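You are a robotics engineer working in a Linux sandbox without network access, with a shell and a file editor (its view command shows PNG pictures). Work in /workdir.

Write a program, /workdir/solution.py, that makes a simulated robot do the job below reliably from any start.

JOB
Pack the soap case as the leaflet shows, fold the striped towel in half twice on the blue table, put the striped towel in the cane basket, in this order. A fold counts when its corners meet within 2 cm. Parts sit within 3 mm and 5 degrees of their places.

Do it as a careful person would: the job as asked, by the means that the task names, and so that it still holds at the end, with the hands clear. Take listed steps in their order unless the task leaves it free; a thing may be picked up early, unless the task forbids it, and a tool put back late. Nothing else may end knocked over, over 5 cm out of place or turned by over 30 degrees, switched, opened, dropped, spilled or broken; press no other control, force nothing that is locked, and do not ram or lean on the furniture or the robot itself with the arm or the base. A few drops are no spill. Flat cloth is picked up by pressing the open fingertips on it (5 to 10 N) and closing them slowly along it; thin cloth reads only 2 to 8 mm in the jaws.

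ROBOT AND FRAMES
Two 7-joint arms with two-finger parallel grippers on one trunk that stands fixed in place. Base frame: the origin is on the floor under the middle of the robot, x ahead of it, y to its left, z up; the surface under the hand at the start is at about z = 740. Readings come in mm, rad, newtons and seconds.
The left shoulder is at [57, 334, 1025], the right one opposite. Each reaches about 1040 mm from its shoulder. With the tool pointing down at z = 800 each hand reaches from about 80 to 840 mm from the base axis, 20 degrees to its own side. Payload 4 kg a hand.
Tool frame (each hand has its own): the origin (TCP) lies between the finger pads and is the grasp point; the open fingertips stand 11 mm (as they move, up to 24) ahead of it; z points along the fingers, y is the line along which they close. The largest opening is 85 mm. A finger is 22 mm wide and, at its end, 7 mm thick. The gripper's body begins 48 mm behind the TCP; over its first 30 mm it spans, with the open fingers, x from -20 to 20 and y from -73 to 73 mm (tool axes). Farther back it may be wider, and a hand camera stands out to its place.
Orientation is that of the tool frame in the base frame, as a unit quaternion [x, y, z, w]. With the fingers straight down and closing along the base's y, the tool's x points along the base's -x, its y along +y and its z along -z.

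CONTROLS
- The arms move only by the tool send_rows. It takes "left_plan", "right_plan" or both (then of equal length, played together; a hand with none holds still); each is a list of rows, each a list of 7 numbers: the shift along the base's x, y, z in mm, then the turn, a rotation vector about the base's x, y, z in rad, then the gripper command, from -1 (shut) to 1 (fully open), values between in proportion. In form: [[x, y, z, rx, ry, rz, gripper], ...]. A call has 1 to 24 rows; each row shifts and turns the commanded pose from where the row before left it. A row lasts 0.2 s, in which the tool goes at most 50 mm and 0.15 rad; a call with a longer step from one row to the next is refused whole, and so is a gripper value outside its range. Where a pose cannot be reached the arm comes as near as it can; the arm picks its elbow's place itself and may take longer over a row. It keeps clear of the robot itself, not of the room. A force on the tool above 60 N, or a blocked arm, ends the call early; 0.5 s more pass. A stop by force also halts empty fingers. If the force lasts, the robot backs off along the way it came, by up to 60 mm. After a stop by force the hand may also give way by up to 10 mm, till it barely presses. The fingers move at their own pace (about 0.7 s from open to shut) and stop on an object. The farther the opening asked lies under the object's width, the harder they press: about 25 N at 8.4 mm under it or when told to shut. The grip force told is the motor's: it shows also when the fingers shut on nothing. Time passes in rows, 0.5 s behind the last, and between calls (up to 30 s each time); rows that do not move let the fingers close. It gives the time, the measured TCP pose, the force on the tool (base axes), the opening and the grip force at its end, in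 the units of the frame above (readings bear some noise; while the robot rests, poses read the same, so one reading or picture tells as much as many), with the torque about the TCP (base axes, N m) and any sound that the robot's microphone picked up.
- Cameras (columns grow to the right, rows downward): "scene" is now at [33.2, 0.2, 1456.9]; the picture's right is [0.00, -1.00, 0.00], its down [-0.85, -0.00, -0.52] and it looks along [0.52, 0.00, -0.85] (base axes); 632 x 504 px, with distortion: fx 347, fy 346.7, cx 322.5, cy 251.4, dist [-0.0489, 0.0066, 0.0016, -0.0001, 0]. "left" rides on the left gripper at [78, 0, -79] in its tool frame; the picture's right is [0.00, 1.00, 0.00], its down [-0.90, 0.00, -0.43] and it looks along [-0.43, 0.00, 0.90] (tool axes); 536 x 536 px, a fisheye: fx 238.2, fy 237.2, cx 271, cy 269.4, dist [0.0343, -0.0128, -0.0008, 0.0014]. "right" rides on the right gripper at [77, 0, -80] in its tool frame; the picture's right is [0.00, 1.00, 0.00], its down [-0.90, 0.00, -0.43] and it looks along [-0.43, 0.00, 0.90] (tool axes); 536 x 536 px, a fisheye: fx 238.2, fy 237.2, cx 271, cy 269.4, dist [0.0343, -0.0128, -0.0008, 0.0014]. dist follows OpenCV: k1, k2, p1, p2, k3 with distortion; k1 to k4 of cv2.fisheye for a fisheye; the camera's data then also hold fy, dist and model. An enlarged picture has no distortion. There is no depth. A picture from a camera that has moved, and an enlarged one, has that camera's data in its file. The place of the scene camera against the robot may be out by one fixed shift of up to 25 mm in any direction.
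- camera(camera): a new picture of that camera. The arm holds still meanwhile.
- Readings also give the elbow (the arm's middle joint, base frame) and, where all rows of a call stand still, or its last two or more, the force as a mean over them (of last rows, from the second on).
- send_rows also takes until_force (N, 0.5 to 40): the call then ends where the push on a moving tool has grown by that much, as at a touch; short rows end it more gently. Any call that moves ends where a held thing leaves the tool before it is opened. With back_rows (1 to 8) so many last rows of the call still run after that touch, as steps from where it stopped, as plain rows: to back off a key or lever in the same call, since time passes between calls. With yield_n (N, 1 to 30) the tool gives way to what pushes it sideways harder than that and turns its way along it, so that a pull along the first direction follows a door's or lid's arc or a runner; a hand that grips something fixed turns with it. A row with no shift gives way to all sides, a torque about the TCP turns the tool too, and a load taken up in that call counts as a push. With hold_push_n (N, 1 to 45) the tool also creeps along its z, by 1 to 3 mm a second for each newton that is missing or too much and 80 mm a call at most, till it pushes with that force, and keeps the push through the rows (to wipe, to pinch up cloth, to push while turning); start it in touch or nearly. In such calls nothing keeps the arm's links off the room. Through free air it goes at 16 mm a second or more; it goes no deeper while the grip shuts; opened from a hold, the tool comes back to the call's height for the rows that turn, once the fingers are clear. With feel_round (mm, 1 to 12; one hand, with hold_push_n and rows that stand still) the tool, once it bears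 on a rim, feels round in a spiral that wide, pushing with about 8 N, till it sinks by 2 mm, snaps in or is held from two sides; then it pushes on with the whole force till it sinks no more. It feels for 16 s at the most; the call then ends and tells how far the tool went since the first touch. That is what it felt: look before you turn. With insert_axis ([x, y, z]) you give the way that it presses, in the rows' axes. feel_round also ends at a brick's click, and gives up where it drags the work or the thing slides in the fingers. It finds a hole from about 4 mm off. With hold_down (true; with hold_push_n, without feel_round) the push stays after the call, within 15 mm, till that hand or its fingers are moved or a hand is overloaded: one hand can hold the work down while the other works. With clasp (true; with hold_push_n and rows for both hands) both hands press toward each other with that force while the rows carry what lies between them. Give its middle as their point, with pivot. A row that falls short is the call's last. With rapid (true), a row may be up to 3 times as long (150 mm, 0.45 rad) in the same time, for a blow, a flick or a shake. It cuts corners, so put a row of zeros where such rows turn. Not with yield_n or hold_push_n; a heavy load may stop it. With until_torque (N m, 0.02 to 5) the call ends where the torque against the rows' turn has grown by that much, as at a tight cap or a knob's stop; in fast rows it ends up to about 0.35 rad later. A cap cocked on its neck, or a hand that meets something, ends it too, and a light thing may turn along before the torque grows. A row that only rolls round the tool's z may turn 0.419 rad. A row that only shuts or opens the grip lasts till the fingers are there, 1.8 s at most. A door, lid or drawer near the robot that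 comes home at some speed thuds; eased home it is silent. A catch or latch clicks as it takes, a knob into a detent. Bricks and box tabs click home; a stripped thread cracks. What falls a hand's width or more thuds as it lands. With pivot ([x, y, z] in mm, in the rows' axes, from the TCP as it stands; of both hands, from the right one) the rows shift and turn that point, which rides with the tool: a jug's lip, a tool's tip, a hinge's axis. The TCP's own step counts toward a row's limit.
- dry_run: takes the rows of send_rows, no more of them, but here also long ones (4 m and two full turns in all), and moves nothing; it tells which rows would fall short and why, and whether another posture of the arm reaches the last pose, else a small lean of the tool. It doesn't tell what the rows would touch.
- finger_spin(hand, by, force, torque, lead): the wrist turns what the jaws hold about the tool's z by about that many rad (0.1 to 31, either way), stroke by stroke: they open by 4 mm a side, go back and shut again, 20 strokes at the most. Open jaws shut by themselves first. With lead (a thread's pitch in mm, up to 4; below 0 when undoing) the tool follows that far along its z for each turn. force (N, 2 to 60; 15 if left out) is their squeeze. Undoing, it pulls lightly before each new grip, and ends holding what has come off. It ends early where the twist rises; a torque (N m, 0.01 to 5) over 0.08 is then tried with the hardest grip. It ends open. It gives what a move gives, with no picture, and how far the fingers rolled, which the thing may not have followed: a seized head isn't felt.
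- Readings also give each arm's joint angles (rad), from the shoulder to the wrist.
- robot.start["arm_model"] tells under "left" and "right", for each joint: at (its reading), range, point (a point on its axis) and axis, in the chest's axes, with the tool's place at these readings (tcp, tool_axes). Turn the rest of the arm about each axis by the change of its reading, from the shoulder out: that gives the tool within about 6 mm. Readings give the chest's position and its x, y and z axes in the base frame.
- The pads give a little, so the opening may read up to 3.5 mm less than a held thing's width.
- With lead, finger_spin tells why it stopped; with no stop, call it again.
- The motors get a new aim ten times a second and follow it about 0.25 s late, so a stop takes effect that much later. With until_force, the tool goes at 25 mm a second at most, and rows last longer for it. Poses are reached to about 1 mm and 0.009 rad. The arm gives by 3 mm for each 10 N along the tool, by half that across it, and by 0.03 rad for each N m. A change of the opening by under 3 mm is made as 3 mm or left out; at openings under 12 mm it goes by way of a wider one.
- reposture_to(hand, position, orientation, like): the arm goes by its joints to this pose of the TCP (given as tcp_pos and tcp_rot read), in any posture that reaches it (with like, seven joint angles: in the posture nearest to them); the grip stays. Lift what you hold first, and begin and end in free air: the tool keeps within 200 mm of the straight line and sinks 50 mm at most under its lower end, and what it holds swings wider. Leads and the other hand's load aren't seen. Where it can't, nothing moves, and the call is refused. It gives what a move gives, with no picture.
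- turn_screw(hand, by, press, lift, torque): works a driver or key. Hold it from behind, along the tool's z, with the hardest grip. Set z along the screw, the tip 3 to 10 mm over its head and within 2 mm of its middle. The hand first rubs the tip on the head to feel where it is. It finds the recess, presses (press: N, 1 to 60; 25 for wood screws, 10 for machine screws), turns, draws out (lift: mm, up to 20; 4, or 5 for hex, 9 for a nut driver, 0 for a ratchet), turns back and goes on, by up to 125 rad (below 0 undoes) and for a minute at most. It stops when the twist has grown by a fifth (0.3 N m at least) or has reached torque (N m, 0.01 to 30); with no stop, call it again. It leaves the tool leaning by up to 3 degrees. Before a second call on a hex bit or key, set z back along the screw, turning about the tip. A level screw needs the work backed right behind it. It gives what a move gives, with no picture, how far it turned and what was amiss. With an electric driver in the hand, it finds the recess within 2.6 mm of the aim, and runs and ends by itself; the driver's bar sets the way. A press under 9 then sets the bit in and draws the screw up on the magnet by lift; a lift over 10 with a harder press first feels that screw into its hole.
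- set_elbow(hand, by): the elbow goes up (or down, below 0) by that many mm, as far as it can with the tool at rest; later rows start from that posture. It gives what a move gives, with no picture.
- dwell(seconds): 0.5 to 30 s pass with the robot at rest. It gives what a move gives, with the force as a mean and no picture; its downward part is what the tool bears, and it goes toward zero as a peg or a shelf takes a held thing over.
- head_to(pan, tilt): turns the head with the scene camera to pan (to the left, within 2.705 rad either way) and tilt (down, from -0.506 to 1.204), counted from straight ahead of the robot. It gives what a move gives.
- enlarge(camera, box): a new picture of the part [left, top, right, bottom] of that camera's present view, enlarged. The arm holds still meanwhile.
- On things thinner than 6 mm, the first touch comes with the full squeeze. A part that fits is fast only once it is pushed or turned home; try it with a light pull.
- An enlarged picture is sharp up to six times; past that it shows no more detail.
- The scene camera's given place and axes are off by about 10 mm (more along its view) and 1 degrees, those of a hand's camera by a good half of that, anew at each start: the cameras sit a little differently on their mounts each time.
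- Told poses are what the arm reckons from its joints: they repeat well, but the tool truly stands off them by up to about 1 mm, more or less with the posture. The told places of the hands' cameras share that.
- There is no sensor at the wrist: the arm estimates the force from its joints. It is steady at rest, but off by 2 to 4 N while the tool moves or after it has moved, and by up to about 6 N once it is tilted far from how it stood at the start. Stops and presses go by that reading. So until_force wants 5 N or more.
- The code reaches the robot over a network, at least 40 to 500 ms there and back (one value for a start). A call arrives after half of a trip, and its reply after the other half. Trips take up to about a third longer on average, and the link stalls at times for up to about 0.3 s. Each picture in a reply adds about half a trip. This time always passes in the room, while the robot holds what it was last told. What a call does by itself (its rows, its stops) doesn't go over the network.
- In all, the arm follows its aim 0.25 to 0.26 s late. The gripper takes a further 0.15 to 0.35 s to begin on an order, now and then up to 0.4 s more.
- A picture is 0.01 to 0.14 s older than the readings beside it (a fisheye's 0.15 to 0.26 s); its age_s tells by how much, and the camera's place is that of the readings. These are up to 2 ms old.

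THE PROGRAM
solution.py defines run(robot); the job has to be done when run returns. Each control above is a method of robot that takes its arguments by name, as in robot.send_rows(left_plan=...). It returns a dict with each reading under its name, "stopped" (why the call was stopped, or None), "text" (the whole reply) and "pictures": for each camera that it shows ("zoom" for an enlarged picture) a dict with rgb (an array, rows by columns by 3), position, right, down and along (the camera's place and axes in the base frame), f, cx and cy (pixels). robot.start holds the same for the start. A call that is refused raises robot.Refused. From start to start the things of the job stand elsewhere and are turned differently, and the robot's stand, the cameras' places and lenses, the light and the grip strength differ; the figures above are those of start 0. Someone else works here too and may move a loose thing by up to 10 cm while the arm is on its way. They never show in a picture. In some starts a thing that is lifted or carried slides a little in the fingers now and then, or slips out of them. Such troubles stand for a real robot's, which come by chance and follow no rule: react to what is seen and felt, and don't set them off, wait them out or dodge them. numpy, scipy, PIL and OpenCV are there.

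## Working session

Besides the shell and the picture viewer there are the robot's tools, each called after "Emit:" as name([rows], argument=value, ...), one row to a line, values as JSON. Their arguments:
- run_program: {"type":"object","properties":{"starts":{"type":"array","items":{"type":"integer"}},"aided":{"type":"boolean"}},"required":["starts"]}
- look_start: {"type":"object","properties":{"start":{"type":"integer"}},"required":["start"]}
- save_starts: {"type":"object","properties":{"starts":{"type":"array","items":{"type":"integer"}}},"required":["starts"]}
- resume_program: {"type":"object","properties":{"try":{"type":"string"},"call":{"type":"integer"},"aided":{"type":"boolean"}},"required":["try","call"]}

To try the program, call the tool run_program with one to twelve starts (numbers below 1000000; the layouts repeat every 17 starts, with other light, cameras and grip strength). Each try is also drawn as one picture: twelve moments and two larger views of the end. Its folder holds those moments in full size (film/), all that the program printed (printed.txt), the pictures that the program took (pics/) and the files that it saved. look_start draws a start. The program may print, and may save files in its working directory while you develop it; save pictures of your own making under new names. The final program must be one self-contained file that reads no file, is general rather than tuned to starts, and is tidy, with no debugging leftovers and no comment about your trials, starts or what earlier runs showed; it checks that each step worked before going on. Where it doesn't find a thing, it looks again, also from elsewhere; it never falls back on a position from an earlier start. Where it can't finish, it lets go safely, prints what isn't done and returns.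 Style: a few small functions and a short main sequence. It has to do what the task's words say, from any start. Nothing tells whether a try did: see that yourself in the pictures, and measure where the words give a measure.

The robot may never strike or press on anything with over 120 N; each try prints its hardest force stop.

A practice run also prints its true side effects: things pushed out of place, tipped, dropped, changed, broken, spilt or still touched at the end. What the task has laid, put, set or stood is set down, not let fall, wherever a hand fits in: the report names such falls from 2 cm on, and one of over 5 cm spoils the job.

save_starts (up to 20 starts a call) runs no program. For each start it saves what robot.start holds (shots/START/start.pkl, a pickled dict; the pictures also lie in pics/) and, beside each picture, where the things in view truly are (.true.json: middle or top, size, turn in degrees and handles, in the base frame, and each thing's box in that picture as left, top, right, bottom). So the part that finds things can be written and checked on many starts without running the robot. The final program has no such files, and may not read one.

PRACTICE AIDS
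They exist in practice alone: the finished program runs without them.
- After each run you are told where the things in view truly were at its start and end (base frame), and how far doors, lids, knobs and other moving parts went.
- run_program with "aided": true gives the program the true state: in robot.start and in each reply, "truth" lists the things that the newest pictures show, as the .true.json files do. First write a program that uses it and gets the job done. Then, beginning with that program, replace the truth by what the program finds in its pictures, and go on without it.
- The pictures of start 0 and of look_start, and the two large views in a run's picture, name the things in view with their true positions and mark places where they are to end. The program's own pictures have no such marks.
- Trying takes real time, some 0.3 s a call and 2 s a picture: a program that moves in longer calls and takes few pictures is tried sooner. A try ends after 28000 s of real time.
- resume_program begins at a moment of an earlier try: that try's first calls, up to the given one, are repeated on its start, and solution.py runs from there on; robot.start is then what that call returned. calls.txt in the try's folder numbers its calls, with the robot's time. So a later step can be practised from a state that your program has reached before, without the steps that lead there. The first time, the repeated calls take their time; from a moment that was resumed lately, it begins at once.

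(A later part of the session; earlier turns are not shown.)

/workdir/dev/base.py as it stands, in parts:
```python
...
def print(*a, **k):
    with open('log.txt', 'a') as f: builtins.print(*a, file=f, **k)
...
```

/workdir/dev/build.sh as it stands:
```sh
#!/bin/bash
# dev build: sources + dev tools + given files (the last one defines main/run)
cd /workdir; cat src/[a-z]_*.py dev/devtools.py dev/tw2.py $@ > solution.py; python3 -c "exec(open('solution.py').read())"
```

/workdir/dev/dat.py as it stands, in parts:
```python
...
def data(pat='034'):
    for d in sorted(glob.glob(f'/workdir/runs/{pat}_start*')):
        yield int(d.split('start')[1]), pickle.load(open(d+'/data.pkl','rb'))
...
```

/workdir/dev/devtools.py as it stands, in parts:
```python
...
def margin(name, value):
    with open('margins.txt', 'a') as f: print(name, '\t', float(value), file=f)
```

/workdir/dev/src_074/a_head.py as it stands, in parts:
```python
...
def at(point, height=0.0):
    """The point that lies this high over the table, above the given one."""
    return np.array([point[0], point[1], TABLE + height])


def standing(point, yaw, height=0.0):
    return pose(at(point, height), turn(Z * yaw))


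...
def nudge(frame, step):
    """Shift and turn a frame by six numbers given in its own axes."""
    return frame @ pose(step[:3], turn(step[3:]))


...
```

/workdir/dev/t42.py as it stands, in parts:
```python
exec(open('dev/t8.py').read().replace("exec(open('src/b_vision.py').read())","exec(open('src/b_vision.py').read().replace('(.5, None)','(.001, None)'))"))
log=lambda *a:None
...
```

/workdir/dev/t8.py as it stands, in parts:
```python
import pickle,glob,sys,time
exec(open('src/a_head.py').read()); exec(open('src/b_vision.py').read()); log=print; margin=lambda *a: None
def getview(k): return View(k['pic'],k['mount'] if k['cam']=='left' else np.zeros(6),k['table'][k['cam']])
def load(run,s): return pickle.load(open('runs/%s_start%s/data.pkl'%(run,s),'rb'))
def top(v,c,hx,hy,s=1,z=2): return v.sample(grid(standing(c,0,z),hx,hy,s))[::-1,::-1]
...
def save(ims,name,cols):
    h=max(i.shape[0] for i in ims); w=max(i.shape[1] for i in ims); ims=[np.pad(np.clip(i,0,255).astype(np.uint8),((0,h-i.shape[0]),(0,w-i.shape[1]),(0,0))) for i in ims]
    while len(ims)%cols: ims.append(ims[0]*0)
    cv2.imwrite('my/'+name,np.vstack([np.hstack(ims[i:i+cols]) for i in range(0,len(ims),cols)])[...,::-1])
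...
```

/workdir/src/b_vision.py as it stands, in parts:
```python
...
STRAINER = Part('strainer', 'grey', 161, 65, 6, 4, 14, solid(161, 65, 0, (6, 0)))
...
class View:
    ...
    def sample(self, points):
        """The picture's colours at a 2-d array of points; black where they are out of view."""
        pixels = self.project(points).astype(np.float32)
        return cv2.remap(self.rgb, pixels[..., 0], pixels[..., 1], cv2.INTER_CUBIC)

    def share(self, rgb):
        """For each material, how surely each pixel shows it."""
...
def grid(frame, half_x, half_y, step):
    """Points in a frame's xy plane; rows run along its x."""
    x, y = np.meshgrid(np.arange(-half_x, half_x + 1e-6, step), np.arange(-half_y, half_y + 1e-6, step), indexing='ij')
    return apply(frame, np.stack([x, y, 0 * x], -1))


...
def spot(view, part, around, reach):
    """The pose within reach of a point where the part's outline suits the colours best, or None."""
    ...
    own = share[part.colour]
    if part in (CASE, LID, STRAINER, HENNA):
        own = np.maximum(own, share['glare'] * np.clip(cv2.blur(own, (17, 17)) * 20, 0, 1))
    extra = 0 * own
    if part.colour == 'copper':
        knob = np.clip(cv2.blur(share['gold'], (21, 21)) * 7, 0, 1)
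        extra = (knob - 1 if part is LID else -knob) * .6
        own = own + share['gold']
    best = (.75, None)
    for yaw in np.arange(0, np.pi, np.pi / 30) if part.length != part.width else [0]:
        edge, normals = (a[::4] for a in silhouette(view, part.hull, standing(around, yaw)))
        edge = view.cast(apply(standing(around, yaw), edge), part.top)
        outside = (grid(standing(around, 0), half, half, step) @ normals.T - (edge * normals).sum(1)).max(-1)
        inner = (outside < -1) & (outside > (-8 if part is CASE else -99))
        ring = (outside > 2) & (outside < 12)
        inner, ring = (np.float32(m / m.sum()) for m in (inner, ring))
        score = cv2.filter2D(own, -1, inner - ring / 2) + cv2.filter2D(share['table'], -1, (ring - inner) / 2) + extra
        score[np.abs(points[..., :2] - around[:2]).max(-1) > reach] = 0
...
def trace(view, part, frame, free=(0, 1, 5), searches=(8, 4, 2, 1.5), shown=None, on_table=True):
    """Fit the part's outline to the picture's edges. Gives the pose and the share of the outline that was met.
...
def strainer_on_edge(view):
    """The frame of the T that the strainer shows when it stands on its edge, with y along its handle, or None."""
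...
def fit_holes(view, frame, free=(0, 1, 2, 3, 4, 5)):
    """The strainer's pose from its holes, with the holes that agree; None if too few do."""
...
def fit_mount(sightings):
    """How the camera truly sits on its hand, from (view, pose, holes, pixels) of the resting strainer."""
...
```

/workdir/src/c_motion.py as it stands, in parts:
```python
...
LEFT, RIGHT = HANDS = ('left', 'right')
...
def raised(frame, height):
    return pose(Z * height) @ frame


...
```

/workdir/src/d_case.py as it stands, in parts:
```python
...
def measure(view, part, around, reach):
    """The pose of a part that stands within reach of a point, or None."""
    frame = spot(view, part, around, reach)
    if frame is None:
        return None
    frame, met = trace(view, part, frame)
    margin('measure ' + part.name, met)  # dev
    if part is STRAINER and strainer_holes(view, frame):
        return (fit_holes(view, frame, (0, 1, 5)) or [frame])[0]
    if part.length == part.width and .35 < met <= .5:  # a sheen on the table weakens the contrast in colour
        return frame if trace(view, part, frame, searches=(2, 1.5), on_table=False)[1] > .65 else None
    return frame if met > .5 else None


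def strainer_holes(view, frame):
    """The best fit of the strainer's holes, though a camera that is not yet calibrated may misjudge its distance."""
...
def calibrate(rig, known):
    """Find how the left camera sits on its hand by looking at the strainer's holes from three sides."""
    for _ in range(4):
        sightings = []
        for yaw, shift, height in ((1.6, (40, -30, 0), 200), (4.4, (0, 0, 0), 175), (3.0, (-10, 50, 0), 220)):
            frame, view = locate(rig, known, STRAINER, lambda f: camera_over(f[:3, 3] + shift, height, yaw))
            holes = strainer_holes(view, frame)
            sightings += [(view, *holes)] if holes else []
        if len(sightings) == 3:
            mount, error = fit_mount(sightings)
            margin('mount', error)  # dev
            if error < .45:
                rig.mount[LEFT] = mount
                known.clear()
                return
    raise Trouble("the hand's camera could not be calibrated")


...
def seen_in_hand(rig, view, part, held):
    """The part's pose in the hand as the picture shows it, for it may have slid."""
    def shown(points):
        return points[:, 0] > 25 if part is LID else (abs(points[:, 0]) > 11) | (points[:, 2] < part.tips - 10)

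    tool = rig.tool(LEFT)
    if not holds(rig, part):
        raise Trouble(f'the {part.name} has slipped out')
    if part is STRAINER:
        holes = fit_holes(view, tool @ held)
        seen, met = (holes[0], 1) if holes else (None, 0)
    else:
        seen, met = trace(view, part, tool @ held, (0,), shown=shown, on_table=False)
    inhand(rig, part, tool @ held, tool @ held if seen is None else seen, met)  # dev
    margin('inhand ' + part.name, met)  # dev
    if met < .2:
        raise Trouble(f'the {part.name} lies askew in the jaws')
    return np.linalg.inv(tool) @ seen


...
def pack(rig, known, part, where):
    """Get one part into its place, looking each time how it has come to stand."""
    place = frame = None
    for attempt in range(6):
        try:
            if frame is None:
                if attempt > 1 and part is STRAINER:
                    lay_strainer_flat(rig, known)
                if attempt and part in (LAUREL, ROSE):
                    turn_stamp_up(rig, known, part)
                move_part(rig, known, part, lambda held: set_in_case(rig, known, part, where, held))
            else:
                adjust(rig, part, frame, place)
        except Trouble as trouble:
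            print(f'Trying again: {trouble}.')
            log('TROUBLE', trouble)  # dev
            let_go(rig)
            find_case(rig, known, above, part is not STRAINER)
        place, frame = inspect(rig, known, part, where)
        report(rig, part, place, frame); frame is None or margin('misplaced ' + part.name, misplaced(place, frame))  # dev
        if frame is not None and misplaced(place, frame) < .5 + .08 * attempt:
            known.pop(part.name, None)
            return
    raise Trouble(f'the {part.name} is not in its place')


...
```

Emit:
run_program(starts=[5950,5951,5952,5954,5955,5959], aided=true)

```text
start 5950: the program ran to its end; ended at 205 s after 95 calls; force stops 0; side effects: none; picture: runs/082_start5950/film.png
truly, at the start (base frame, mm): copper soap case middle [551.0, 253.0, 756.0], turned -86.0 degrees; soap strainer middle [434.0, 226.0, 761.0], turned -87.0 degrees; laurel soap middle [609.0, 496.0, 757.0], turned 88.0 degrees; rose soap middle [688.0, 474.0, 757.0], turned 161.0 degrees; pumice stone middle [716.0, 380.0, 757.0], turned -65.0 degrees; henna pot middle [366.0, 207.0, 757.0], turned 81.0 degrees; copper case lid middle [733.0, 247.0, 769.0], turned -90.0 degrees; striped towel middle [547.0, -65.0, 741.0], its own corners [[410.0, 145.0, 748.0], [401.0, -255.0, 741.0], [678.0, -270.0, 741.0], [686.0, 131.0, 741.0]], 100% lying open; blue table top [700.0, -20.0, 740.0], turned -90.0 degrees; hamam basket top [604.0, -418.0, 745.0], turned -89.0 degrees
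truly, at the end (base frame, mm): copper soap case middle [560.0, 254.0, 756.0], turned -83.0 degrees; soap strainer middle [560.0, 253.0, 765.0], turned 97.0 degrees; laurel soap middle [609.0, 496.0, 757.0], turned 88.0 degrees; rose soap middle [688.0, 474.0, 757.0], turned 161.0 degrees; pumice stone middle [716.0, 380.0, 757.0], turned -65.0 degrees; henna pot middle [366.0, 207.0, 757.0], turned 81.0 degrees; copper case lid middle [733.0, 247.0, 769.0], turned -90.0 degrees; striped towel middle [547.0, -65.0, 741.0], its own corners [[409.0, 146.0, 741.0], [401.0, -255.0, 741.0], [678.0, -270.0, 741.0], [686.0, 131.0, 741.0]], 100% lying open; blue table top [700.0, -20.0, 740.0], turned -90.0 degrees; hamam basket top [604.0, -418.0, 745.0], turned -89.0 degrees; cane basket middle [604.0, -418.0, 760.0], turned -89.0 degrees; leaflet middle [935.0, 197.0, 873.0], turned -93.0 degrees
Trying again: the strainer is not in the jaws.
Trying again: the strainer is not in the jaws.

start 5951: the program ran to its end; ended at 136 s after 68 calls; force stops 0; side effects: none; picture: runs/082_start5951/film.png
truly, at the start (base frame, mm): copper soap case middle [564.0, 273.0, 756.0], turned -94.0 degrees; soap strainer middle [435.0, 306.0, 761.0], turned -103.0 degrees; laurel soap middle [773.0, 286.0, 757.0], turned 14.0 degrees; rose soap middle [566.0, 430.0, 757.0], turned -101.0 degrees; pumice stone middle [734.0, 440.0, 757.0], turned 49.0 degrees; henna pot middle [675.0, 502.0, 757.0], turned -1.0 degrees; copper case lid middle [678.0, 273.0, 769.0], turned -85.0 degrees; striped towel middle [596.0, -67.0, 741.0], its own corners [[427.0, 121.0, 741.0], [480.0, -276.0, 741.0], [756.0, -250.0, 741.0], [703.0, 147.0, 741.0]], 100%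 lying open; blue table top [700.0, -20.0, 740.0], turned -90.0 degrees; hamam basket top [542.0, -417.0, 745.0], turned -85.0 degrees; cane basket middle [542.0, -417.0, 760.0], turned -85.0 degrees; leaflet middle [914.0, 295.0, 873.0], turned -92.0 degrees
truly, at the end (base frame, mm): copper soap case middle [562.0, 261.0, 756.0], turned -94.0 degrees; soap strainer middle [562.0, 262.0, 765.0], turned 86.0 degrees; rose soap middle [570.0, 442.0, 757.0], turned -94.0 degrees; pumice stone middle [734.0, 440.0, 757.0], turned 49.0 degrees; henna pot middle [675.0, 502.0, 757.0], turned -1.0 degrees; copper case lid middle [678.0, 273.0, 769.0], turned -85.0 degrees; striped towel middle [596.0, -67.0, 741.0], its own corners [[427.0, 121.0, 741.0], [480.0, -276.0, 741.0], [756.0, -250.0, 741.0], [703.0, 147.0, 741.0]], 100% lying open; blue table top [700.0, -20.0, 740.0], turned -90.0 degrees; hamam basket top [542.0, -417.0, 745.0], turned -85.0 degrees; cane basket middle [542.0, -417.0, 760.0], turned -85.0 degrees
Trying again: the strainer lies askew in the jaws.

start 5952: the program ran to its end; ended at 371 s after 173 calls; force stops 0; side effects: none; picture: runs/082_start5952/film.png
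truly, at the start (base frame, mm): copper soap case middle [592.0, 217.0, 756.0], turned -88.0 degrees; soap strainer middle [460.0, 210.0, 761.0], turned -83.0 degrees; laurel soap middle [662.0, 383.0, 757.0], turned -109.0 degrees; rose soap middle [531.0, 425.0, 757.0], turned -54.0 degrees; pumice stone middle [444.0, 364.0, 757.0], turned 18.0 degrees; henna pot middle [701.0, 440.0, 757.0], turned 90.0 degrees; copper case lid middle [752.0, 269.0, 769.0], turned -87.0 degrees; striped towel middle [599.0, -119.0, 741.0], its own corners [[448.0, 84.0, 741.0], [464.0, -317.0, 741.0], [742.0, -316.0, 741.0], [725.0, 85.0, 741.0]], 100% lying open; blue table top [750.0, -70.0, 740.0], turned -90.0 degrees; hamam basket top [655.0, -466.0, 745.0], turned -81.0 degrees; leaflet middle [944.0, 236.0, 873.0], turned -97.0 degrees
truly, at the end (base frame, mm): copper soap case middle [592.0, 217.0, 756.0], turned -88.0 degrees; soap strainer middle [555.0, 353.0, 768.0], turned -173.0 degrees; laurel soap middle [662.0, 383.0, 757.0], turned -109.0 degrees; rose soap middle [531.0, 425.0, 757.0], turned -54.0 degrees; pumice stone middle [444.0, 364.0, 757.0], turned 18.0 degrees; copper case lid middle [752.0, 269.0, 769.0], turned -87.0 degrees; striped towel middle [599.0, -119.0, 741.0], its own corners [[448.0, 84.0, 741.0], [464.0, -317.0, 741.0], [742.0, -316.0, 741.0], [725.0, 85.0, 741.0]], 100% lying open; blue table top [750.0, -70.0, 740.0], turned -90.0 degrees; hamam basket top [655.0, -466.0, 745.0], turned -81.0 degrees; leaflet middle [944.0, 236.0, 873.0], turned -97.0 degrees; cane basket middle [655.0, -466.0, 760.0], turned -81.0 degrees
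Trying again: the strainer is not in the jaws.
Trying again: the strainer is not in the jaws.
Trying again: the strainer is not in the jaws.
Trying again: the strainer is not in the jaws.
Trying again: the strainer is not in the jaws.
Trying again: the strainer is not in the jaws.

start 5954: the program ran to its end; ended at 205 s after 99 calls; force stops 0; side effects: none; picture: runs/082_start5954/film.png
truly, at the start (base frame, mm): copper soap case middle [605.0, 451.0, 756.0], turned -171.0 degrees; soap strainer middle [535.0, 155.0, 761.0], turned 7.0 degrees; laurel soap middle [531.0, 298.0, 757.0], turned -133.0 degrees; rose soap middle [756.0, 440.0, 757.0], turned 121.0 degrees; pumice stone middle [809.0, 344.0, 757.0], turned -121.0 degrees; henna pot middle [732.0, 341.0, 757.0], turned 23.0 degrees; copper case lid middle [719.0, 194.0, 769.0], turned 88.0 degrees; striped towel middle [620.0, -111.0, 741.0], its own corners [[466.0, 89.0, 741.0], [488.0, -311.0, 741.0], [765.0, -306.0, 741.0], [743.0, 94.0, 741.0]], 100% lying open; blue table top [750.0, -70.0, 740.0], turned -90.0 degrees; hamam basket top [683.0, -461.0, 745.0], turned -87.0 degrees; cane basket middle [683.0, -461.0, 760.0], turned -87.0 degrees
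truly, at the end (base frame, mm): copper soap case middle [604.0, 451.0, 756.0], turned -171.0 degrees; soap strainer middle [604.0, 450.0, 765.0], turned 9.0 degrees; laurel soap middle [531.0, 298.0, 757.0], turned -133.0 degrees; rose soap middle [756.0, 440.0, 757.0], turned 121.0 degrees; pumice stone middle [809.0, 344.0, 757.0], turned -121.0 degrees; henna pot middle [732.0, 341.0, 757.0], turned 23.0 degrees; striped towel middle [620.0, -111.0, 741.0], its own corners [[466.0, 89.0, 741.0], [488.0, -311.0, 741.0], [765.0, -306.0, 741.0], [743.0, 94.0, 741.0]], 100% lying open; blue table top [750.0, -70.0, 740.0], turned -90.0 degrees; hamam basket top [683.0, -461.0, 745.0], turned -87.0 degrees; cane basket middle [683.0, -461.0, 760.0], turned -87.0 degrees
Trying again: the strainer is not in the jaws.
Trying again: the strainer is not in the jaws.

start 5955: the program ran to its end; ended at 166 s after 88 calls; force stops 0; side effects: none; picture: runs/082_start5955/film.png
truly, at the start (base frame, mm): copper soap case middle [550.0, 194.0, 756.0], turned 87.0 degrees; soap strainer middle [416.0, 240.0, 761.0], turned -97.0 degrees; laurel soap middle [443.0, 425.0, 757.0], turned -107.0 degrees; rose soap middle [628.0, 340.0, 757.0], turned -164.0 degrees; pumice stone middle [716.0, 350.0, 757.0], turned -43.0 degrees; henna pot middle [512.0, 373.0, 757.0], turned 172.0 degrees; copper case lid middle [685.0, 169.0, 769.0], turned -70.0 degrees; striped towel middle [536.0, -146.0, 741.0], its own corners [[374.0, 48.0, 741.0], [412.0, -351.0, 741.0], [689.0, -335.0, 741.0], [649.0, 63.0, 741.0]], 100% lying open; blue table top [700.0, -120.0, 740.0], turned -90.0 degrees; hamam basket top [624.0, -521.0, 745.0], turned -67.0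 degrees; cane basket middle [624.0, -521.0, 760.0], turned -67.0 degrees
truly, at the end (base frame, mm): copper soap case middle [550.0, 194.0, 756.0], turned 87.0 degrees; soap strainer middle [550.0, 195.0, 765.0], turned -93.0 degrees; laurel soap middle [443.0, 425.0, 757.0], turned -107.0 degrees; rose soap middle [629.0, 337.0, 757.0], turned -167.0 degrees; pumice stone middle [716.0, 350.0, 757.0], turned -43.0 degrees; henna pot middle [512.0, 373.0, 757.0], turned 172.0 degrees; copper case lid middle [685.0, 169.0, 769.0], turned -70.0 degrees; striped towel middle [536.0, -146.0, 741.0], its own corners [[374.0, 48.0, 741.0], [412.0, -351.0, 741.0], [689.0, -335.0, 741.0], [649.0, 63.0, 741.0]], 100% lying open; blue table top [700.0, -120.0, 740.0], turned -90.0 degrees; hamam basket top [624.0, -521.0, 745.0], turned -67.0 degrees; cane basket middle [624.0, -521.0, 760.0], turned -67.0 degrees
Trying again: the fingers met something on the way to the strainer.
Trying again: the fingers met something on the way to the strainer.

start 5959: the program ran to its end; ended at 242 s after 110 calls; force stops 0; side effects: none; picture: runs/082_start5959/film.png
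truly, at the start (base frame, mm): copper soap case middle [604.0, 204.0, 756.0], turned -99.0 degrees; soap strainer middle [485.0, 214.0, 761.0], turned -100.0 degrees; laurel soap middle [537.0, 351.0, 757.0], turned -83.0 degrees; rose soap middle [580.0, 443.0, 757.0], turned 174.0 degrees; pumice stone middle [673.0, 423.0, 757.0], turned 94.0 degrees; henna pot middle [473.0, 421.0, 757.0], turned -168.0 degrees; copper case lid middle [751.0, 197.0, 769.0], turned -70.0 degrees; striped towel middle [649.0, -118.0, 741.0], its own corners [[498.0, 85.0, 741.0], [514.0, -316.0, 741.0], [791.0, -315.0, 741.0], [775.0, 85.0, 741.0]], 100% lying open; blue table top [750.0, -70.0, 740.0], turned -90.0 degrees; hamam basket top [635.0, -458.0, 745.0], turned -76.0 degrees; cane basket middle [635.0, -458.0, 760.0], turned -76.0 degrees
truly, at the end (base frame, mm): copper soap case middle [618.0, 201.0, 756.0], turned -98.0 degrees; soap strainer middle [618.0, 201.0, 765.0], turned 82.0 degrees; laurel soap middle [537.0, 351.0, 757.0], turned -83.0 degrees; rose soap middle [580.0, 443.0, 757.0], turned 174.0 degrees; pumice stone middle [673.0, 423.0, 757.0], turned 94.0 degrees; henna pot middle [473.0, 421.0, 757.0], turned -168.0 degrees; copper case lid middle [751.0, 197.0, 769.0], turned -70.0 degrees; striped towel middle [649.0, -118.0, 741.0], its own corners [[498.0, 85.0, 741.0], [514.0, -316.0, 741.0], [791.0, -315.0, 741.0], [775.0, 85.0, 741.0]], 100% lying open; blue table top [750.0, -70.0, 740.0], turned -90.0 degrees; hamam basket top [635.0, -458.0, 745.0], turned -76.0 degrees; cane basket middle [635.0, -458.0, 760.0], turned -76.0 degrees; leaflet middle [966.0, 138.0, 873.0], turned -88.0 degrees
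Trying again: the strainer is not in the jaws.
Trying again: the strainer is not in the jaws.
```

```bash
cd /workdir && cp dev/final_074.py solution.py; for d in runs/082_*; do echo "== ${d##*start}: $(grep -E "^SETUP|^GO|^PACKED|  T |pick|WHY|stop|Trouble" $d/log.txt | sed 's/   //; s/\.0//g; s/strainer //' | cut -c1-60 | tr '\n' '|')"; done
```

```text
== 5950: T 0.74 [483.16724184 420.85029846]|SETUP [476, 430, 768] 103 gap 23|SETUP2 [461, 227, 768] 103|GO 77.2|110 pick  true[ 200.8 -240.7]|132 pick  true[ 200.7 -240.7]|T 0.77 [4508832506 229.16124971]|180 pick  true[-0.2  0.4]|PACKED 202|
== 5951: SETUP [517, 402, 774] 31 gap -12|GO 62.8|81 pick  true[ -7.9 -11.9]|112 pick  true[-0.3 -0.8]|PACKED 133.5|
== 5952: SETUP [555, 353, 768] 103 gap -6|GO 64.6|90 pick  true[161.4 208.2]|133 pick  true[163.9 208.3]|181 pick  true[172.2 226.4]|225 pick  true[177.8 232.2]|291 pick  true[163.5 208.3]|345 pick  true[176.  207.7]|dev_run main pack <run_path>.Trouble: the is not in its plac|
== 5954: T 0.75 [480.32058833 224.39055917]|SETUP [483, 238, 768] 103 gap 8|SETUP2 [549, 168, 768] 103|GO 74.4|96 pick  true[ 179.5 -219.6]|139 pick  true[ 179.4 -219.4]|T 0.81 [549.82915404 156.1837114 ]|181 pick  true[0.3 0. ]|PACKED 202|
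== 5955: T 0.71 [617.74834661 406.80884307]|SETUP [615, 417, 768] 103 gap -6|GO 54|74 pick  true[ 316.4 -167.2]| stop stopped in row 3 (left hand): the held thing left the |102 pick  true[ 386.2 -201.3]|  WHY every row is in reach|T 0.64 [615.44647126 405.32108616]|142 pick  true[1.2 1.2]|PACKED 163|
== 5959: T 0.78 [692.46901739 341.84263429]|SETUP [690, 358, 768] 103 gap -1|SETUP2 [517, 211, 768] 103|GO 77|125 pick  true[188.3 347.3]|164 pick  true[185.7 350.7]|T 0.83 [506.39423892 214.94554039]|217 pick  true[-0.9  0.3]|PACKED 238.6|
```

```bash
cd /workdir && cat > dev/t44.py <<'E'
exec(open('dev/t8.py').read())
exec(open('src/c_motion.py').read()); exec(open('src/d_case.py').read())
log=lambda *a:None
from multiprocessing import Pool
def one(d):
    out=[]
    for k in pickle.load(open(d+'/data.pkl','rb')):
        t=k['truth'].get('soap strainer')
        if k['cam']!='left' or not t or t['tilt']>5 or t['foot_top_z'][0]>741: continue
        v=getview(k); c=at(t['centre'])
        if k['tag'].startswith('survey'):
            if abs(c-v.frame[:3,3])[:2].max()<300:
                f=spot(v,STRAINER,at(v.frame[:3,3]),300); out.append(('survey',round(float(spot.score),2),d[5:]))
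        elif k['tag'].startswith('locate/calibrate') or any(n[:2]==('pick','strainer') for n in k['notes']):
            f=spot(v,STRAINER,c,30); s=round(float(spot.score),2)
            out.append((k['tag'].split('/')[1][:5],s,d[5:],f is not None and strainer_holes(v,trace(v,STRAINER,f)[0]) is not None))
    return out
cv2.setNumThreads(0)
R=sum(Pool(4).map(one,sum((glob.glob('runs/%s_*'%r) for r in sys.argv[1:]),[])),[])
for tag in sorted({r[0] for r in R}):
    S=sorted(r for r in R if r[0]==tag); print(tag,len(S),[r[1:3] for r in S[:4]],'no holes:',[r[2] for r in S if len(r)>3 and not r[3]])
E
timeout 560 python3 dev/t44.py 050 057 058 060 080 081
```

```text
calib 193 [(1.07, '058_start4273'), (1.08, '058_start4273'), (1.09, '050_start3060'), (1.09, '050_start3060')] no holes: []
carry 48 [(1.12, '050_start3060'), (1.12, '058_start4165'), (1.14, '060_start4488'), (1.16, '057_start3876')] no holes: []
move_ 9 [(1.14, '081_start5943'), (1.23, '081_start5942'), (1.24, '081_start5939'), (1.25, '081_start5939')] no holes: []
survey 124 [(1.1, '058_start4165'), (1.11, '050_start3060'), (1.11, '058_start4165'), (1.12, '050_start3060')] no holes: []
```

```bash
cd /workdir && python3 - <<'E'
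def sub(f,a,b):
    s=open(f).read(); assert s.count(a)==1,(f,a,s.count(a)); open(f,'w').write(s.replace(a,b))
sub('src/b_vision.py',"    best = (.75, None)\n","    best = (.95 if part is STRAINER else .75, None)\n")
D='src/d_case.py'
sub(D,'''    if part is STRAINER and strainer_holes(view, frame):
        return (fit_holes(view, frame, (0, 1, 5)) or [frame])[0]
''','''    if part is STRAINER:
        return (fit_holes(view, frame, (0, 1, 5)) or [frame])[0] if strainer_holes(view, frame) else None
''')
sub(D,"if attempt > 1 and part is STRAINER:","if attempt and part is STRAINER:")
sub(D,'''        if len(sightings) == 3:
            mount, error = fit_mount(sightings)
            margin('mount', error)  # dev
            if error < .45:
                rig.mount[LEFT] = mount
                known.clear()
                return
''','''        mount, error = fit_mount(sightings)
        margin('mount', error)  # dev
        if error < .45:
            rig.mount[LEFT] = mount
            known.clear()
            return
''')
sub(D,'''            holes = strainer_holes(view, frame)
            sightings += [(view, *holes)] if holes else []
''','''            sightings += [(view, *holes) for holes in [strainer_holes(view, frame)] if holes]
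''')
E
git diff --no-index --stat dev/src_074 src | tail -8; sed -n '/^def calibrate/,/^def room/p' src/d_case.py
```

```text
def calibrate(rig, known):
    """Find how the left camera sits on its hand by looking at the strainer's holes from three sides."""
    for _ in range(4):
        sightings = []
        for yaw, shift, height in ((1.6, (40, -30, 0), 200), (4.4, (0, 0, 0), 175), (3.0, (-10, 50, 0), 220)):
            frame, view = locate(rig, known, STRAINER, lambda f: camera_over(f[:3, 3] + shift, height, yaw))
            sightings += [(view, *holes) for holes in [strainer_holes(view, frame)] if holes]
        mount, error = fit_mount(sightings)
        margin('mount', error)  # dev
        if error < .45:
            rig.mount[LEFT] = mount
            known.clear()
            return
    raise Trouble("the hand's camera could not be calibrated")


def room_for_fingers(known, part, centre, yaw):bash: git: command not found
```

```bash
cd /workdir && python3 - <<'E'
import re
old=open('dev/src_074/d_case.py').read(); s=open('src/d_case.py').read()
cut=lambda t: t[t.index('def calibrate'):t.index('def room_for_fingers')]
open('src/d_case.py','w').write(s.replace(cut(s),cut(old)))
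E
dev/build.sh dev/m18.py
```

```text
(no output)
```

Emit:
run_program(starts=[5972,5953,5956,5961,5963], aided=true)

```text
start 5972: the program ran to its end; ended at 184 s after 77 calls; force stops 0; side effects: none; picture: runs/083_start5972/film.png
truly, at the start (base frame, mm): copper soap case middle [550.0, 194.0, 756.0], turned 87.0 degrees; soap strainer middle [416.0, 240.0, 761.0], turned -97.0 degrees; laurel soap middle [443.0, 425.0, 757.0], turned -107.0 degrees; rose soap middle [628.0, 339.0, 757.0], turned -164.0 degrees; pumice stone middle [716.0, 350.0, 757.0], turned -43.0 degrees; henna pot middle [512.0, 373.0, 757.0], turned 172.0 degrees; copper case lid middle [685.0, 169.0, 769.0], turned -70.0 degrees; striped towel middle [536.0, -146.0, 741.0], its own corners [[374.0, 48.0, 741.0], [412.0, -351.0, 741.0], [689.0, -335.0, 741.0], [650.0, 63.0, 741.0]], 100% lying open; blue table top [700.0, -120.0, 740.0], turned -90.0 degrees; hamam basket top [624.0, -521.0, 745.0], turned -67.0 degrees
truly, at the end (base frame, mm): copper soap case middle [550.0, 194.0, 756.0], turned 87.0 degrees; soap strainer middle [551.0, 194.0, 765.0], turned -94.0 degrees; laurel soap middle [443.0, 425.0, 757.0], turned -107.0 degrees; rose soap middle [628.0, 339.0, 757.0], turned -164.0 degrees; pumice stone middle [716.0, 350.0, 757.0], turned -43.0 degrees; henna pot middle [512.0, 373.0, 757.0], turned 172.0 degrees; copper case lid middle [685.0, 169.0, 769.0], turned -70.0 degrees; striped towel middle [536.0, -146.0, 741.0], its own corners [[374.0, 48.0, 741.0], [412.0, -351.0, 741.0], [689.0, -335.0, 741.0], [650.0, 63.0, 741.0]], 100% lying open; blue table top [700.0, -120.0, 740.0], turned -90.0 degrees; hamam basket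 top [624.0, -521.0, 745.0], turned -67.0 degrees; cane basket middle [624.0, -521.0, 760.0], turned -67.0 degrees; leaflet middle [906.0, 72.0, 873.0], turned -97.0 degrees
Trying again: the strainer is not to be seen.

start 5953: the program ran to its end; ended at 163 s after 67 calls; force stops 0; side effects: none; picture: runs/083_start5953/film.png
truly, at the start (base frame, mm): copper soap case middle [598.0, 331.0, 756.0], turned -93.0 degrees; soap strainer middle [463.0, 303.0, 761.0], turned 115.0 degrees; laurel soap middle [531.0, 466.0, 757.0], turned -72.0 degrees; rose soap middle [514.0, 555.0, 757.0], turned -40.0 degrees; pumice stone middle [610.0, 552.0, 757.0], turned 90.0 degrees; henna pot middle [444.0, 484.0, 757.0], turned 111.0 degrees; copper case lid middle [746.0, 337.0, 769.0], turned -100.0 degrees; striped towel middle [653.0, -6.0, 741.0], its own corners [[502.0, 197.0, 741.0], [518.0, -204.0, 741.0], [796.0, -203.0, 741.0], [779.0, 197.0, 741.0]], 100% lying open; blue table top [750.0, 30.0, 740.0], turned -90.0 degrees; hamam basket top [573.0, -345.0, 745.0], turned -84.0 degrees; cane basket middle [573.0, -345.0, 760.0], turned -84.0 degrees
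truly, at the end (base frame, mm): copper soap case middle [598.0, 331.0, 756.0], turned -93.0 degrees; soap strainer middle [598.0, 332.0, 765.0], turned -93.0 degrees; laurel soap middle [531.0, 466.0, 757.0], turned -72.0 degrees; rose soap middle [514.0, 555.0, 757.0], turned -40.0 degrees; pumice stone middle [610.0, 552.0, 757.0], turned 90.0 degrees; henna pot middle [444.0, 484.0, 757.0], turned 111.0 degrees; copper case lid middle [746.0, 337.0, 769.0], turned -100.0 degrees; striped towel middle [653.0, -6.0, 741.0], its own corners [[502.0, 196.0, 741.0], [518.0, -204.0, 741.0], [796.0, -203.0, 741.0], [779.0, 197.0, 741.0]], 100% lying open; hamam basket top [573.0, -345.0, 745.0], turned -84.0 degrees; cane basket middle [573.0, -345.0, 760.0], turned -84.0 degrees
Trying again: the strainer is not to be seen.

start 5956: the program ran to its end; ended at 180 s after 82 calls; force stops 0; side effects: none; picture: runs/083_start5956/film.png
truly, at the start (base frame, mm): copper soap case middle [564.0, 241.0, 756.0], turned -85.0 degrees; soap strainer middle [410.0, 264.0, 761.0], turned -81.0 degrees; laurel soap middle [719.0, 509.0, 757.0], turned 87.0 degrees; rose soap middle [678.0, 423.0, 757.0], turned 146.0 degrees; pumice stone middle [522.0, 395.0, 757.0], turned 14.0 degrees; henna pot middle [439.0, 457.0, 757.0], turned 161.0 degrees; copper case lid middle [727.0, 264.0, 769.0], turned -77.0 degrees; striped towel middle [563.0, -69.0, 741.0], its own corners [[407.0, 130.0, 741.0], [433.0, -270.0, 741.0], [710.0, -263.0, 741.0], [685.0, 137.0, 741.0]], 100% lying open; blue table top [700.0, -20.0, 740.0], turned -90.0 degrees; hamam basket top [618.0, -430.0, 745.0], turned -64.0 degrees; cane basket middle [618.0, -430.0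, 760.0], turned -64.0 degrees
truly, at the end (base frame, mm): copper soap case middle [596.0, 240.0, 756.0], turned -98.0 degrees; soap strainer middle [597.0, 240.0, 765.0], turned 82.0 degrees; laurel soap middle [719.0, 509.0, 757.0], turned 87.0 degrees; rose soap middle [678.0, 423.0, 757.0], turned 146.0 degrees; pumice stone middle [522.0, 395.0, 757.0], turned 14.0 degrees; henna pot middle [441.0, 458.0, 757.0], turned 162.0 degrees; copper case lid middle [727.0, 264.0, 769.0], turned -77.0 degrees; striped towel middle [563.0, -69.0, 741.0], its own corners [[407.0, 130.0, 741.0], [433.0, -270.0, 741.0], [710.0, -263.0, 741.0], [685.0, 137.0, 741.0]], 100% lying open; blue table top [700.0, -20.0, 740.0], turned -90.0 degrees; hamam basket top [618.0, -430.0, 745.0], turned -64.0 degrees; cane basket middle [618.0, -430.0, 760.0], turned -64.0 degrees
Trying again: the strainer is not to be seen.

start 5961: the program ran to its end; ended at 188 s after 69 calls; force stops 0; side effects: none; picture: runs/083_start5961/film.png
truly, at the start (base frame, mm): copper soap case middle [589.0, 248.0, 756.0], turned -75.0 degrees; soap strainer middle [430.0, 254.0, 761.0], turned -122.0 degrees; laurel soap middle [397.0, 443.0, 757.0], turned -2.0 degrees; rose soap middle [580.0, 443.0, 757.0], turned -36.0 degrees; pumice stone middle [677.0, 500.0, 757.0], turned -173.0 degrees; henna pot middle [515.0, 385.0, 757.0], turned -86.0 degrees; copper case lid middle [729.0, 296.0, 769.0], turned 95.0 degrees; striped towel middle [579.0, -69.0, 741.0], its own corners [[418.0, 126.0, 741.0], [455.0, -274.0, 741.0], [731.0, -258.0, 741.0], [693.0, 140.0, 741.0]], 100% lying open; blue table top [700.0, -20.0, 740.0], turned -90.0 degrees; hamam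 basket top [615.0, -440.0, 745.0], turned -117.0 degrees; cane basket middle [615.0, -440.0, 760.0], turned -117.0 degrees
truly, at the end (base frame, mm): copper soap case middle [589.0, 248.0, 756.0], turned -75.0 degrees; soap strainer middle [590.0, 248.0, 765.0], turned -75.0 degrees; laurel soap middle [397.0, 443.0, 757.0], turned -2.0 degrees; rose soap middle [577.0, 447.0, 757.0], turned -27.0 degrees; henna pot middle [515.0, 385.0, 757.0], turned -86.0 degrees; copper case lid middle [729.0, 296.0, 769.0], turned 95.0 degrees; striped towel middle [579.0, -69.0, 741.0], its own corners [[418.0, 126.0, 741.0], [455.0, -274.0, 741.0], [731.0, -258.0, 741.0], [693.0, 140.0, 741.0]], 100% lying open; blue table top [700.0, -20.0, 740.0], turned -90.0 degrees; hamam basket top [615.0, -440.0, 745.0], turned -117.0 degrees; cane basket middle [615.0, -440.0, 760.0], turned -117.0 degrees; leaflet middle [918.0, 186.0, 873.0], turned -89.0 degrees
Trying again: the strainer is not to be seen.

start 5963: the program ran to its end; ended at 375 s after 152 calls; force stops 0; side effects: none; picture: runs/083_start5963/film.png
truly, at the start (base frame, mm): copper soap case middle [553.0, 304.0, 756.0], turned -85.0 degrees; soap strainer middle [430.0, 349.0, 761.0], turned -88.0 degrees; laurel soap middle [608.0, 453.0, 757.0], turned 169.0 degrees; rose soap middle [679.0, 470.0, 757.0], turned -117.0 degrees; pumice stone middle [594.0, 539.0, 757.0], turned -21.0 degrees; henna pot middle [511.0, 464.0, 757.0], turned 57.0 degrees; copper case lid middle [670.0, 315.0, 769.0], turned -90.0 degrees; striped towel middle [594.0, -16.0, 741.0], its own corners [[430.0, 176.0, 741.0], [473.0, -223.0, 741.0], [749.0, -203.0, 741.0], [706.0, 195.0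, 741.0]], 100% lying open; blue table top [700.0, 30.0, 740.0], turned -90.0 degrees; hamam basket top [562.0, -390.0, 745.0], turned -71.0 degrees; cane basket middle [562.0, -390.0, 760.0], turned -71.0 degrees
truly, at the end (base frame, mm): copper soap case middle [553.0, 304.0, 756.0], turned -85.0 degrees; soap strainer middle [433.0, 348.0, 768.0], turned -88.0 degrees; laurel soap middle [608.0, 453.0, 757.0], turned 169.0 degrees; rose soap middle [679.0, 470.0, 757.0], turned -117.0 degrees; pumice stone middle [594.0, 539.0, 757.0], turned -21.0 degrees; henna pot middle [512.0, 466.0, 757.0], turned 56.0 degrees; copper case lid middle [670.0, 315.0, 769.0], turned -90.0 degrees; striped towel middle [594.0, -16.0, 741.0], its own corners [[430.0, 176.0, 741.0], [473.0, -223.0, 741.0], [749.0, -203.0, 741.0], [706.0, 195.0, 741.0]], 100% lying open; hamam basket top [562.0, -390.0, 745.0], turned -71.0 degrees; cane basket middle [562.0, -390.0, 760.0], turned -71.0 degrees; leaflet middle [885.0, 197.0, 873.0], turned -82.0 degrees
Trying again: the strainer is not to be seen.
Trying again: the strainer is not to be seen.
Trying again: the strainer is not to be seen.
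Trying again: the strainer is not to be seen.
Trying again: the strainer is not to be seen.
Trying again: the strainer is not to be seen.
```

```bash
cd /workdir && cp dev/final_074.py solution.py; for d in runs/083_*; do echo "== ${d##*start}: $(grep -E "^SETUP|^GO|^PACKED|  T |pick|WHY|stop|Trouble" $d/log.txt | sed 's/   //; s/\.0//g; s/strainer //' | cut -c1-50 | tr '\n' '|')"; done; python3 - <<'E'
exec(open('dev/t8.py').read().replace("exec(open('src/b_vision.py').read())","exec(open('src/b_vision.py').read().replace('(.57, None)','(.001, None)'))"))
log=lambda *a:None
last=None
for k in load('083',5956):
    c,t=k['truth'].get('copper soap case'),k['truth'].get('soap strainer')
    if c and t and (c['centre'],t['centre'])!=last: last=(c['centre'],t['centre']); print(round(k['time']),k['tag'][:18],c['centre'],t['centre'],t['tilt'])
ims=[];sh=[]
for r,s in (('083',5963),('082',5952)):
    n=0
    for k in load(r,s):
        if k['tag'].startswith('lay_strainer') and n<4:
            v=getview(k); t=k['truth']['soap strainer']; im=top(v,at(t['centre']),100,100,1.2,58); f=strainer_on_edge(v); print(s,round(float(strainer_on_edge.score),2),(f[:2,3]-t['centre'][:2]).round())
            ims.append(im); sh.append(np.repeat(v.share(im)['grey'][...,None]*255,3,2)); n+=1
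save(ims+sh,'a1.png',8)
E
```

```text
== 5953: SETUP [483, 238, 768] 104 gap -4|GO 68.2|T 0.60 [478.15469209 226.9130916 ]|139 pick  true[ 0.6 -0.4]|PACKED 160.3|
== 5956: T 0.68 [484.62560658 434.705655  ]|SETUP [476, 447, 768] 103 gap -9|SETUP2 [502, 271, 768] 103|GO 89.2|T 0.74 [493.40223275 268.41171725]|157 pick  true[-0.1  0.1]|PACKED 177.3|
== 5961: T 0.74 [690.50918437 438.80949817]|SETUP [689, 448, 768] 103 gap -7|GO 74.1|T 0.78 [688.14281564 436.11707046]|156 pick  true[0.4 0.8]|PACKED 184.1|
== 5963: T 0.65 [483.73822685 434.99314853]|SETUP [478, 445, 768] 103 gap 6|SETUP2 [433, 348, 768] 103|GO 82|T 0.57 [601.32177401 453.39700462]|T 0.60 [603.12783602 450.49062118]|T 0.59 [6022154148 451.40688486]|T 0.60 [602.41114635 450.58114869]|T 0.59 [602.11152051 455.50327748]|dev_run main pack <run_path>.Trouble: the is not i|
== 5972: T 0.79 [618.19899366 399.99007131]|SETUP [614, 417, 768] 103 gap -7|SETUP2 [414, 242, 768] 103|GO 89.8|T 0.73 [426.14593499 243.47020857]|158 pick  true[-0.8  0.4]|PACKED 180.3|
9 survey/locate/cali [564.0, 241.0, 756.0] [410.0, 264.0, 761.0] 0
21 locate/calibrate/m [564.0, 241.0, 756.0] [469.0, 269.0, 761.0] 0
72 stand_on_edge/main [564.0, 241.0, 756.0] [476.0, 447.0, 768.0] 103
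96 locate/move_part/p [565.0, 242.0, 756.0] [502.0, 271.0, 768.0] 103
150 survey/locate/move [596.0, 240.0, 756.0] [482.0, 266.0, 761.0] 0
166 locate/find_case/a [596.0, 240.0, 756.0] [504.0, 251.0, 853.0] 0
166 find_case/aim/set_ [596.0, 240.0, 756.0] [504.0, 251.0, 854.0] 0
177 inspect/pack/main [596.0, 240.0, 756.0] [597.0, 240.0, 765.0] 0
5963 0.57 [168. 105.]
5963 0.6 [170. 102.]
5963 0.59 [169. 103.]
5963 0.6 [169. 103.]
5952 0.57 [-49. -15.]
5952 0.5 [-49.  -2.]
5952 0.46 [-110.  -14.]
5952 0.55 [-64.  -4.]
```

View /workdir/my/a1.png

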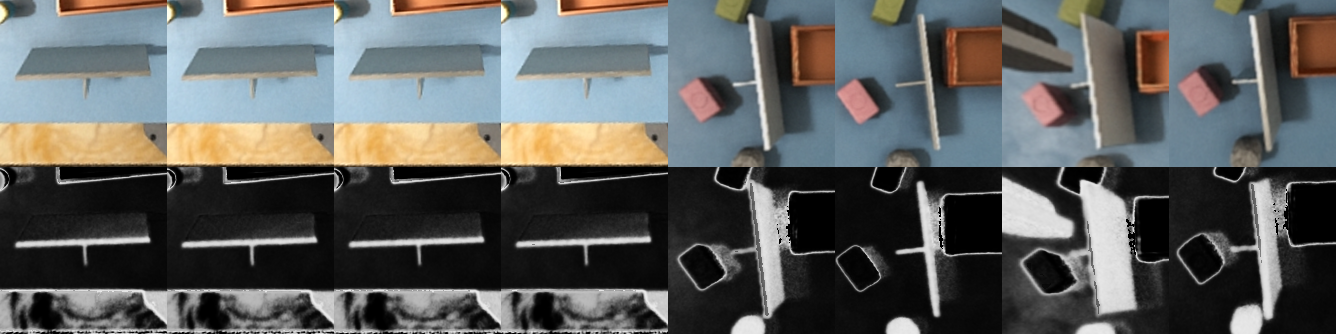

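```bash
cd /workdir && cat > dev/t45.py <<'E'
exec(open('dev/t8.py').read())
log=lambda *a:None
k=[k for k in load('083',5963) if k['tag'].startswith('lay_strainer')][1]; v=getview(k); t=k['truth']['soap strainer']
def parts(f):
    out=[]
    for m,mid,half in [('m',(0,20),(1.6,9))]+[p for s in (1,-1) for p in (('m',(40*s,0),(36,2)),('t',(18*s,20),(11,10)),('t',(40*s,-22),(36,14)))]:
        sh=v.share(v.sample(grid(nudge(f,(*mid,58,0,0,0)),half[0],half[1]-.5,1))); out.append((np.maximum(sh['grey'],sh['glare']-sh['table']) if m=='m' else sh['table']).mean())
    return np.round(out,2)
best=max((standing(np.array(t['centre'])+(x,y,0),np.radians(a)) for x in range(0,20,2) for y in range(-6,7,2) for a in (88,90,92,94,96)),key=lambda f:parts(f).min())
f=strainer_on_edge(v); print('true',best[:2,3],parts(best),'false',parts(f))
ims=[v.sample(grid(raised(g,58),110,60,.8)).transpose(1,0,2) for g in (best,f)]
save(ims+[np.repeat(v.share(im)['grey'][...,None]*255,3,2) for im in ims],'a1.png',4)
E
python3 dev/t45.py
```

```text
true [445. 346.] [0.54 0.64 0.93 0.88 0.67 0.94 0.86] false [0.6  0.59 0.66 0.6  0.68 0.76 0.72]Traceback (most recent call last):
  File "/workdir/dev/t45.py", line 11, in <module>
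    ims=[v.sample(grid(raised(g,58),110,60,.8)).transpose(1,0,2) for g in (best,f)]
                       ^^^^^^
NameError: name 'raised' is not defined
```

View /workdir/my/a1.png

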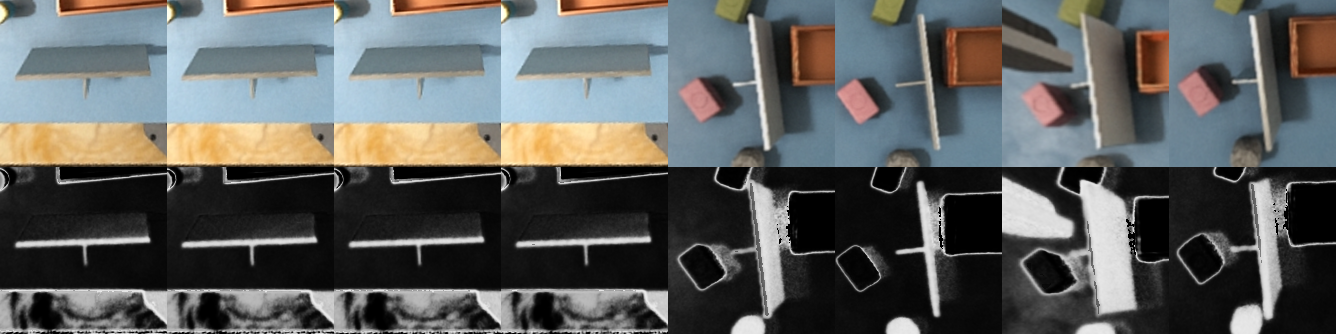

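```bash
cd /workdir && ls src dev | head -150 && wc -l src/*.py && cmp solution.py dev/final_074.py; grep -n "strainer_on_edge" -r src
```

```text
dev:
base.py
bl.sh
build.sh
crop.py
d1.py
dat.py
devtools.py
e1.py
e2.py
e3.py
e4.py
e_cloth_ridge.py
f_towel_049.py
f_towel_ridge.py
final.sh
final_061.py
final_068.py
final_070.py
final_074.py
fitleaf.py
kin.py
last.sh
leaf.py
logs.sh
m1.py
m10.py
m11.py
m12.py
m13.py
m14.py
m15.py
m16.py
m17.py
m18.py
m2.py
m3.py
m4.py
m5.py
m6.py
m7.py
m8.py
m9.py
mg.py
mnt.py
mont.py
mounts.py
pics.py
r1.py
r2.py
r5.py
r6.py
r7.py
rect.py
src_074
t1.py
t10.py
t11.py
t12.py
t13.py
t14.py
t15.py
t16.py
t17.py
t18.py
t19.py
t2.py
t20.py
t21.py
t22.py
t23.py
t24.py
t25.py
t26.py
t27.py
t28.py
t29.py
t3.py
t30.py
t31.py
t32.py
t33.py
t34.py
t35.py
t36.py
t37.py
t38.py
t39.py
t4.py
t40.py
t41.py
t42.py
t43.py
t44.py
t45.py
t5.py
t6.py
t7.py
t8.py
t9.py
tl.sh
tl2.sh
tw.py
tw2.py
tw_mirror.py
util.py
v.py

src:
a_head.py
b_vision.py
c_motion.py
d_case.py
e_cloth.py
f_towel.py
z_main.py
   85 src/a_head.py
  351 src/b_vision.py
  153 src/c_motion.py
  439 src/d_case.py
   96 src/e_cloth.py
  331 src/f_towel.py
   31 src/z_main.py
 1486 total
src/d_case.py:323:        frame = strainer_on_edge(rig.look())
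src/b_vision.py:235:def strainer_on_edge(view):
src/b_vision.py:250:    strainer_on_edge.score = best[0]; best[1] is None or log('   T %.2f' % best[0], best[1][:2, 3])  # dev
```

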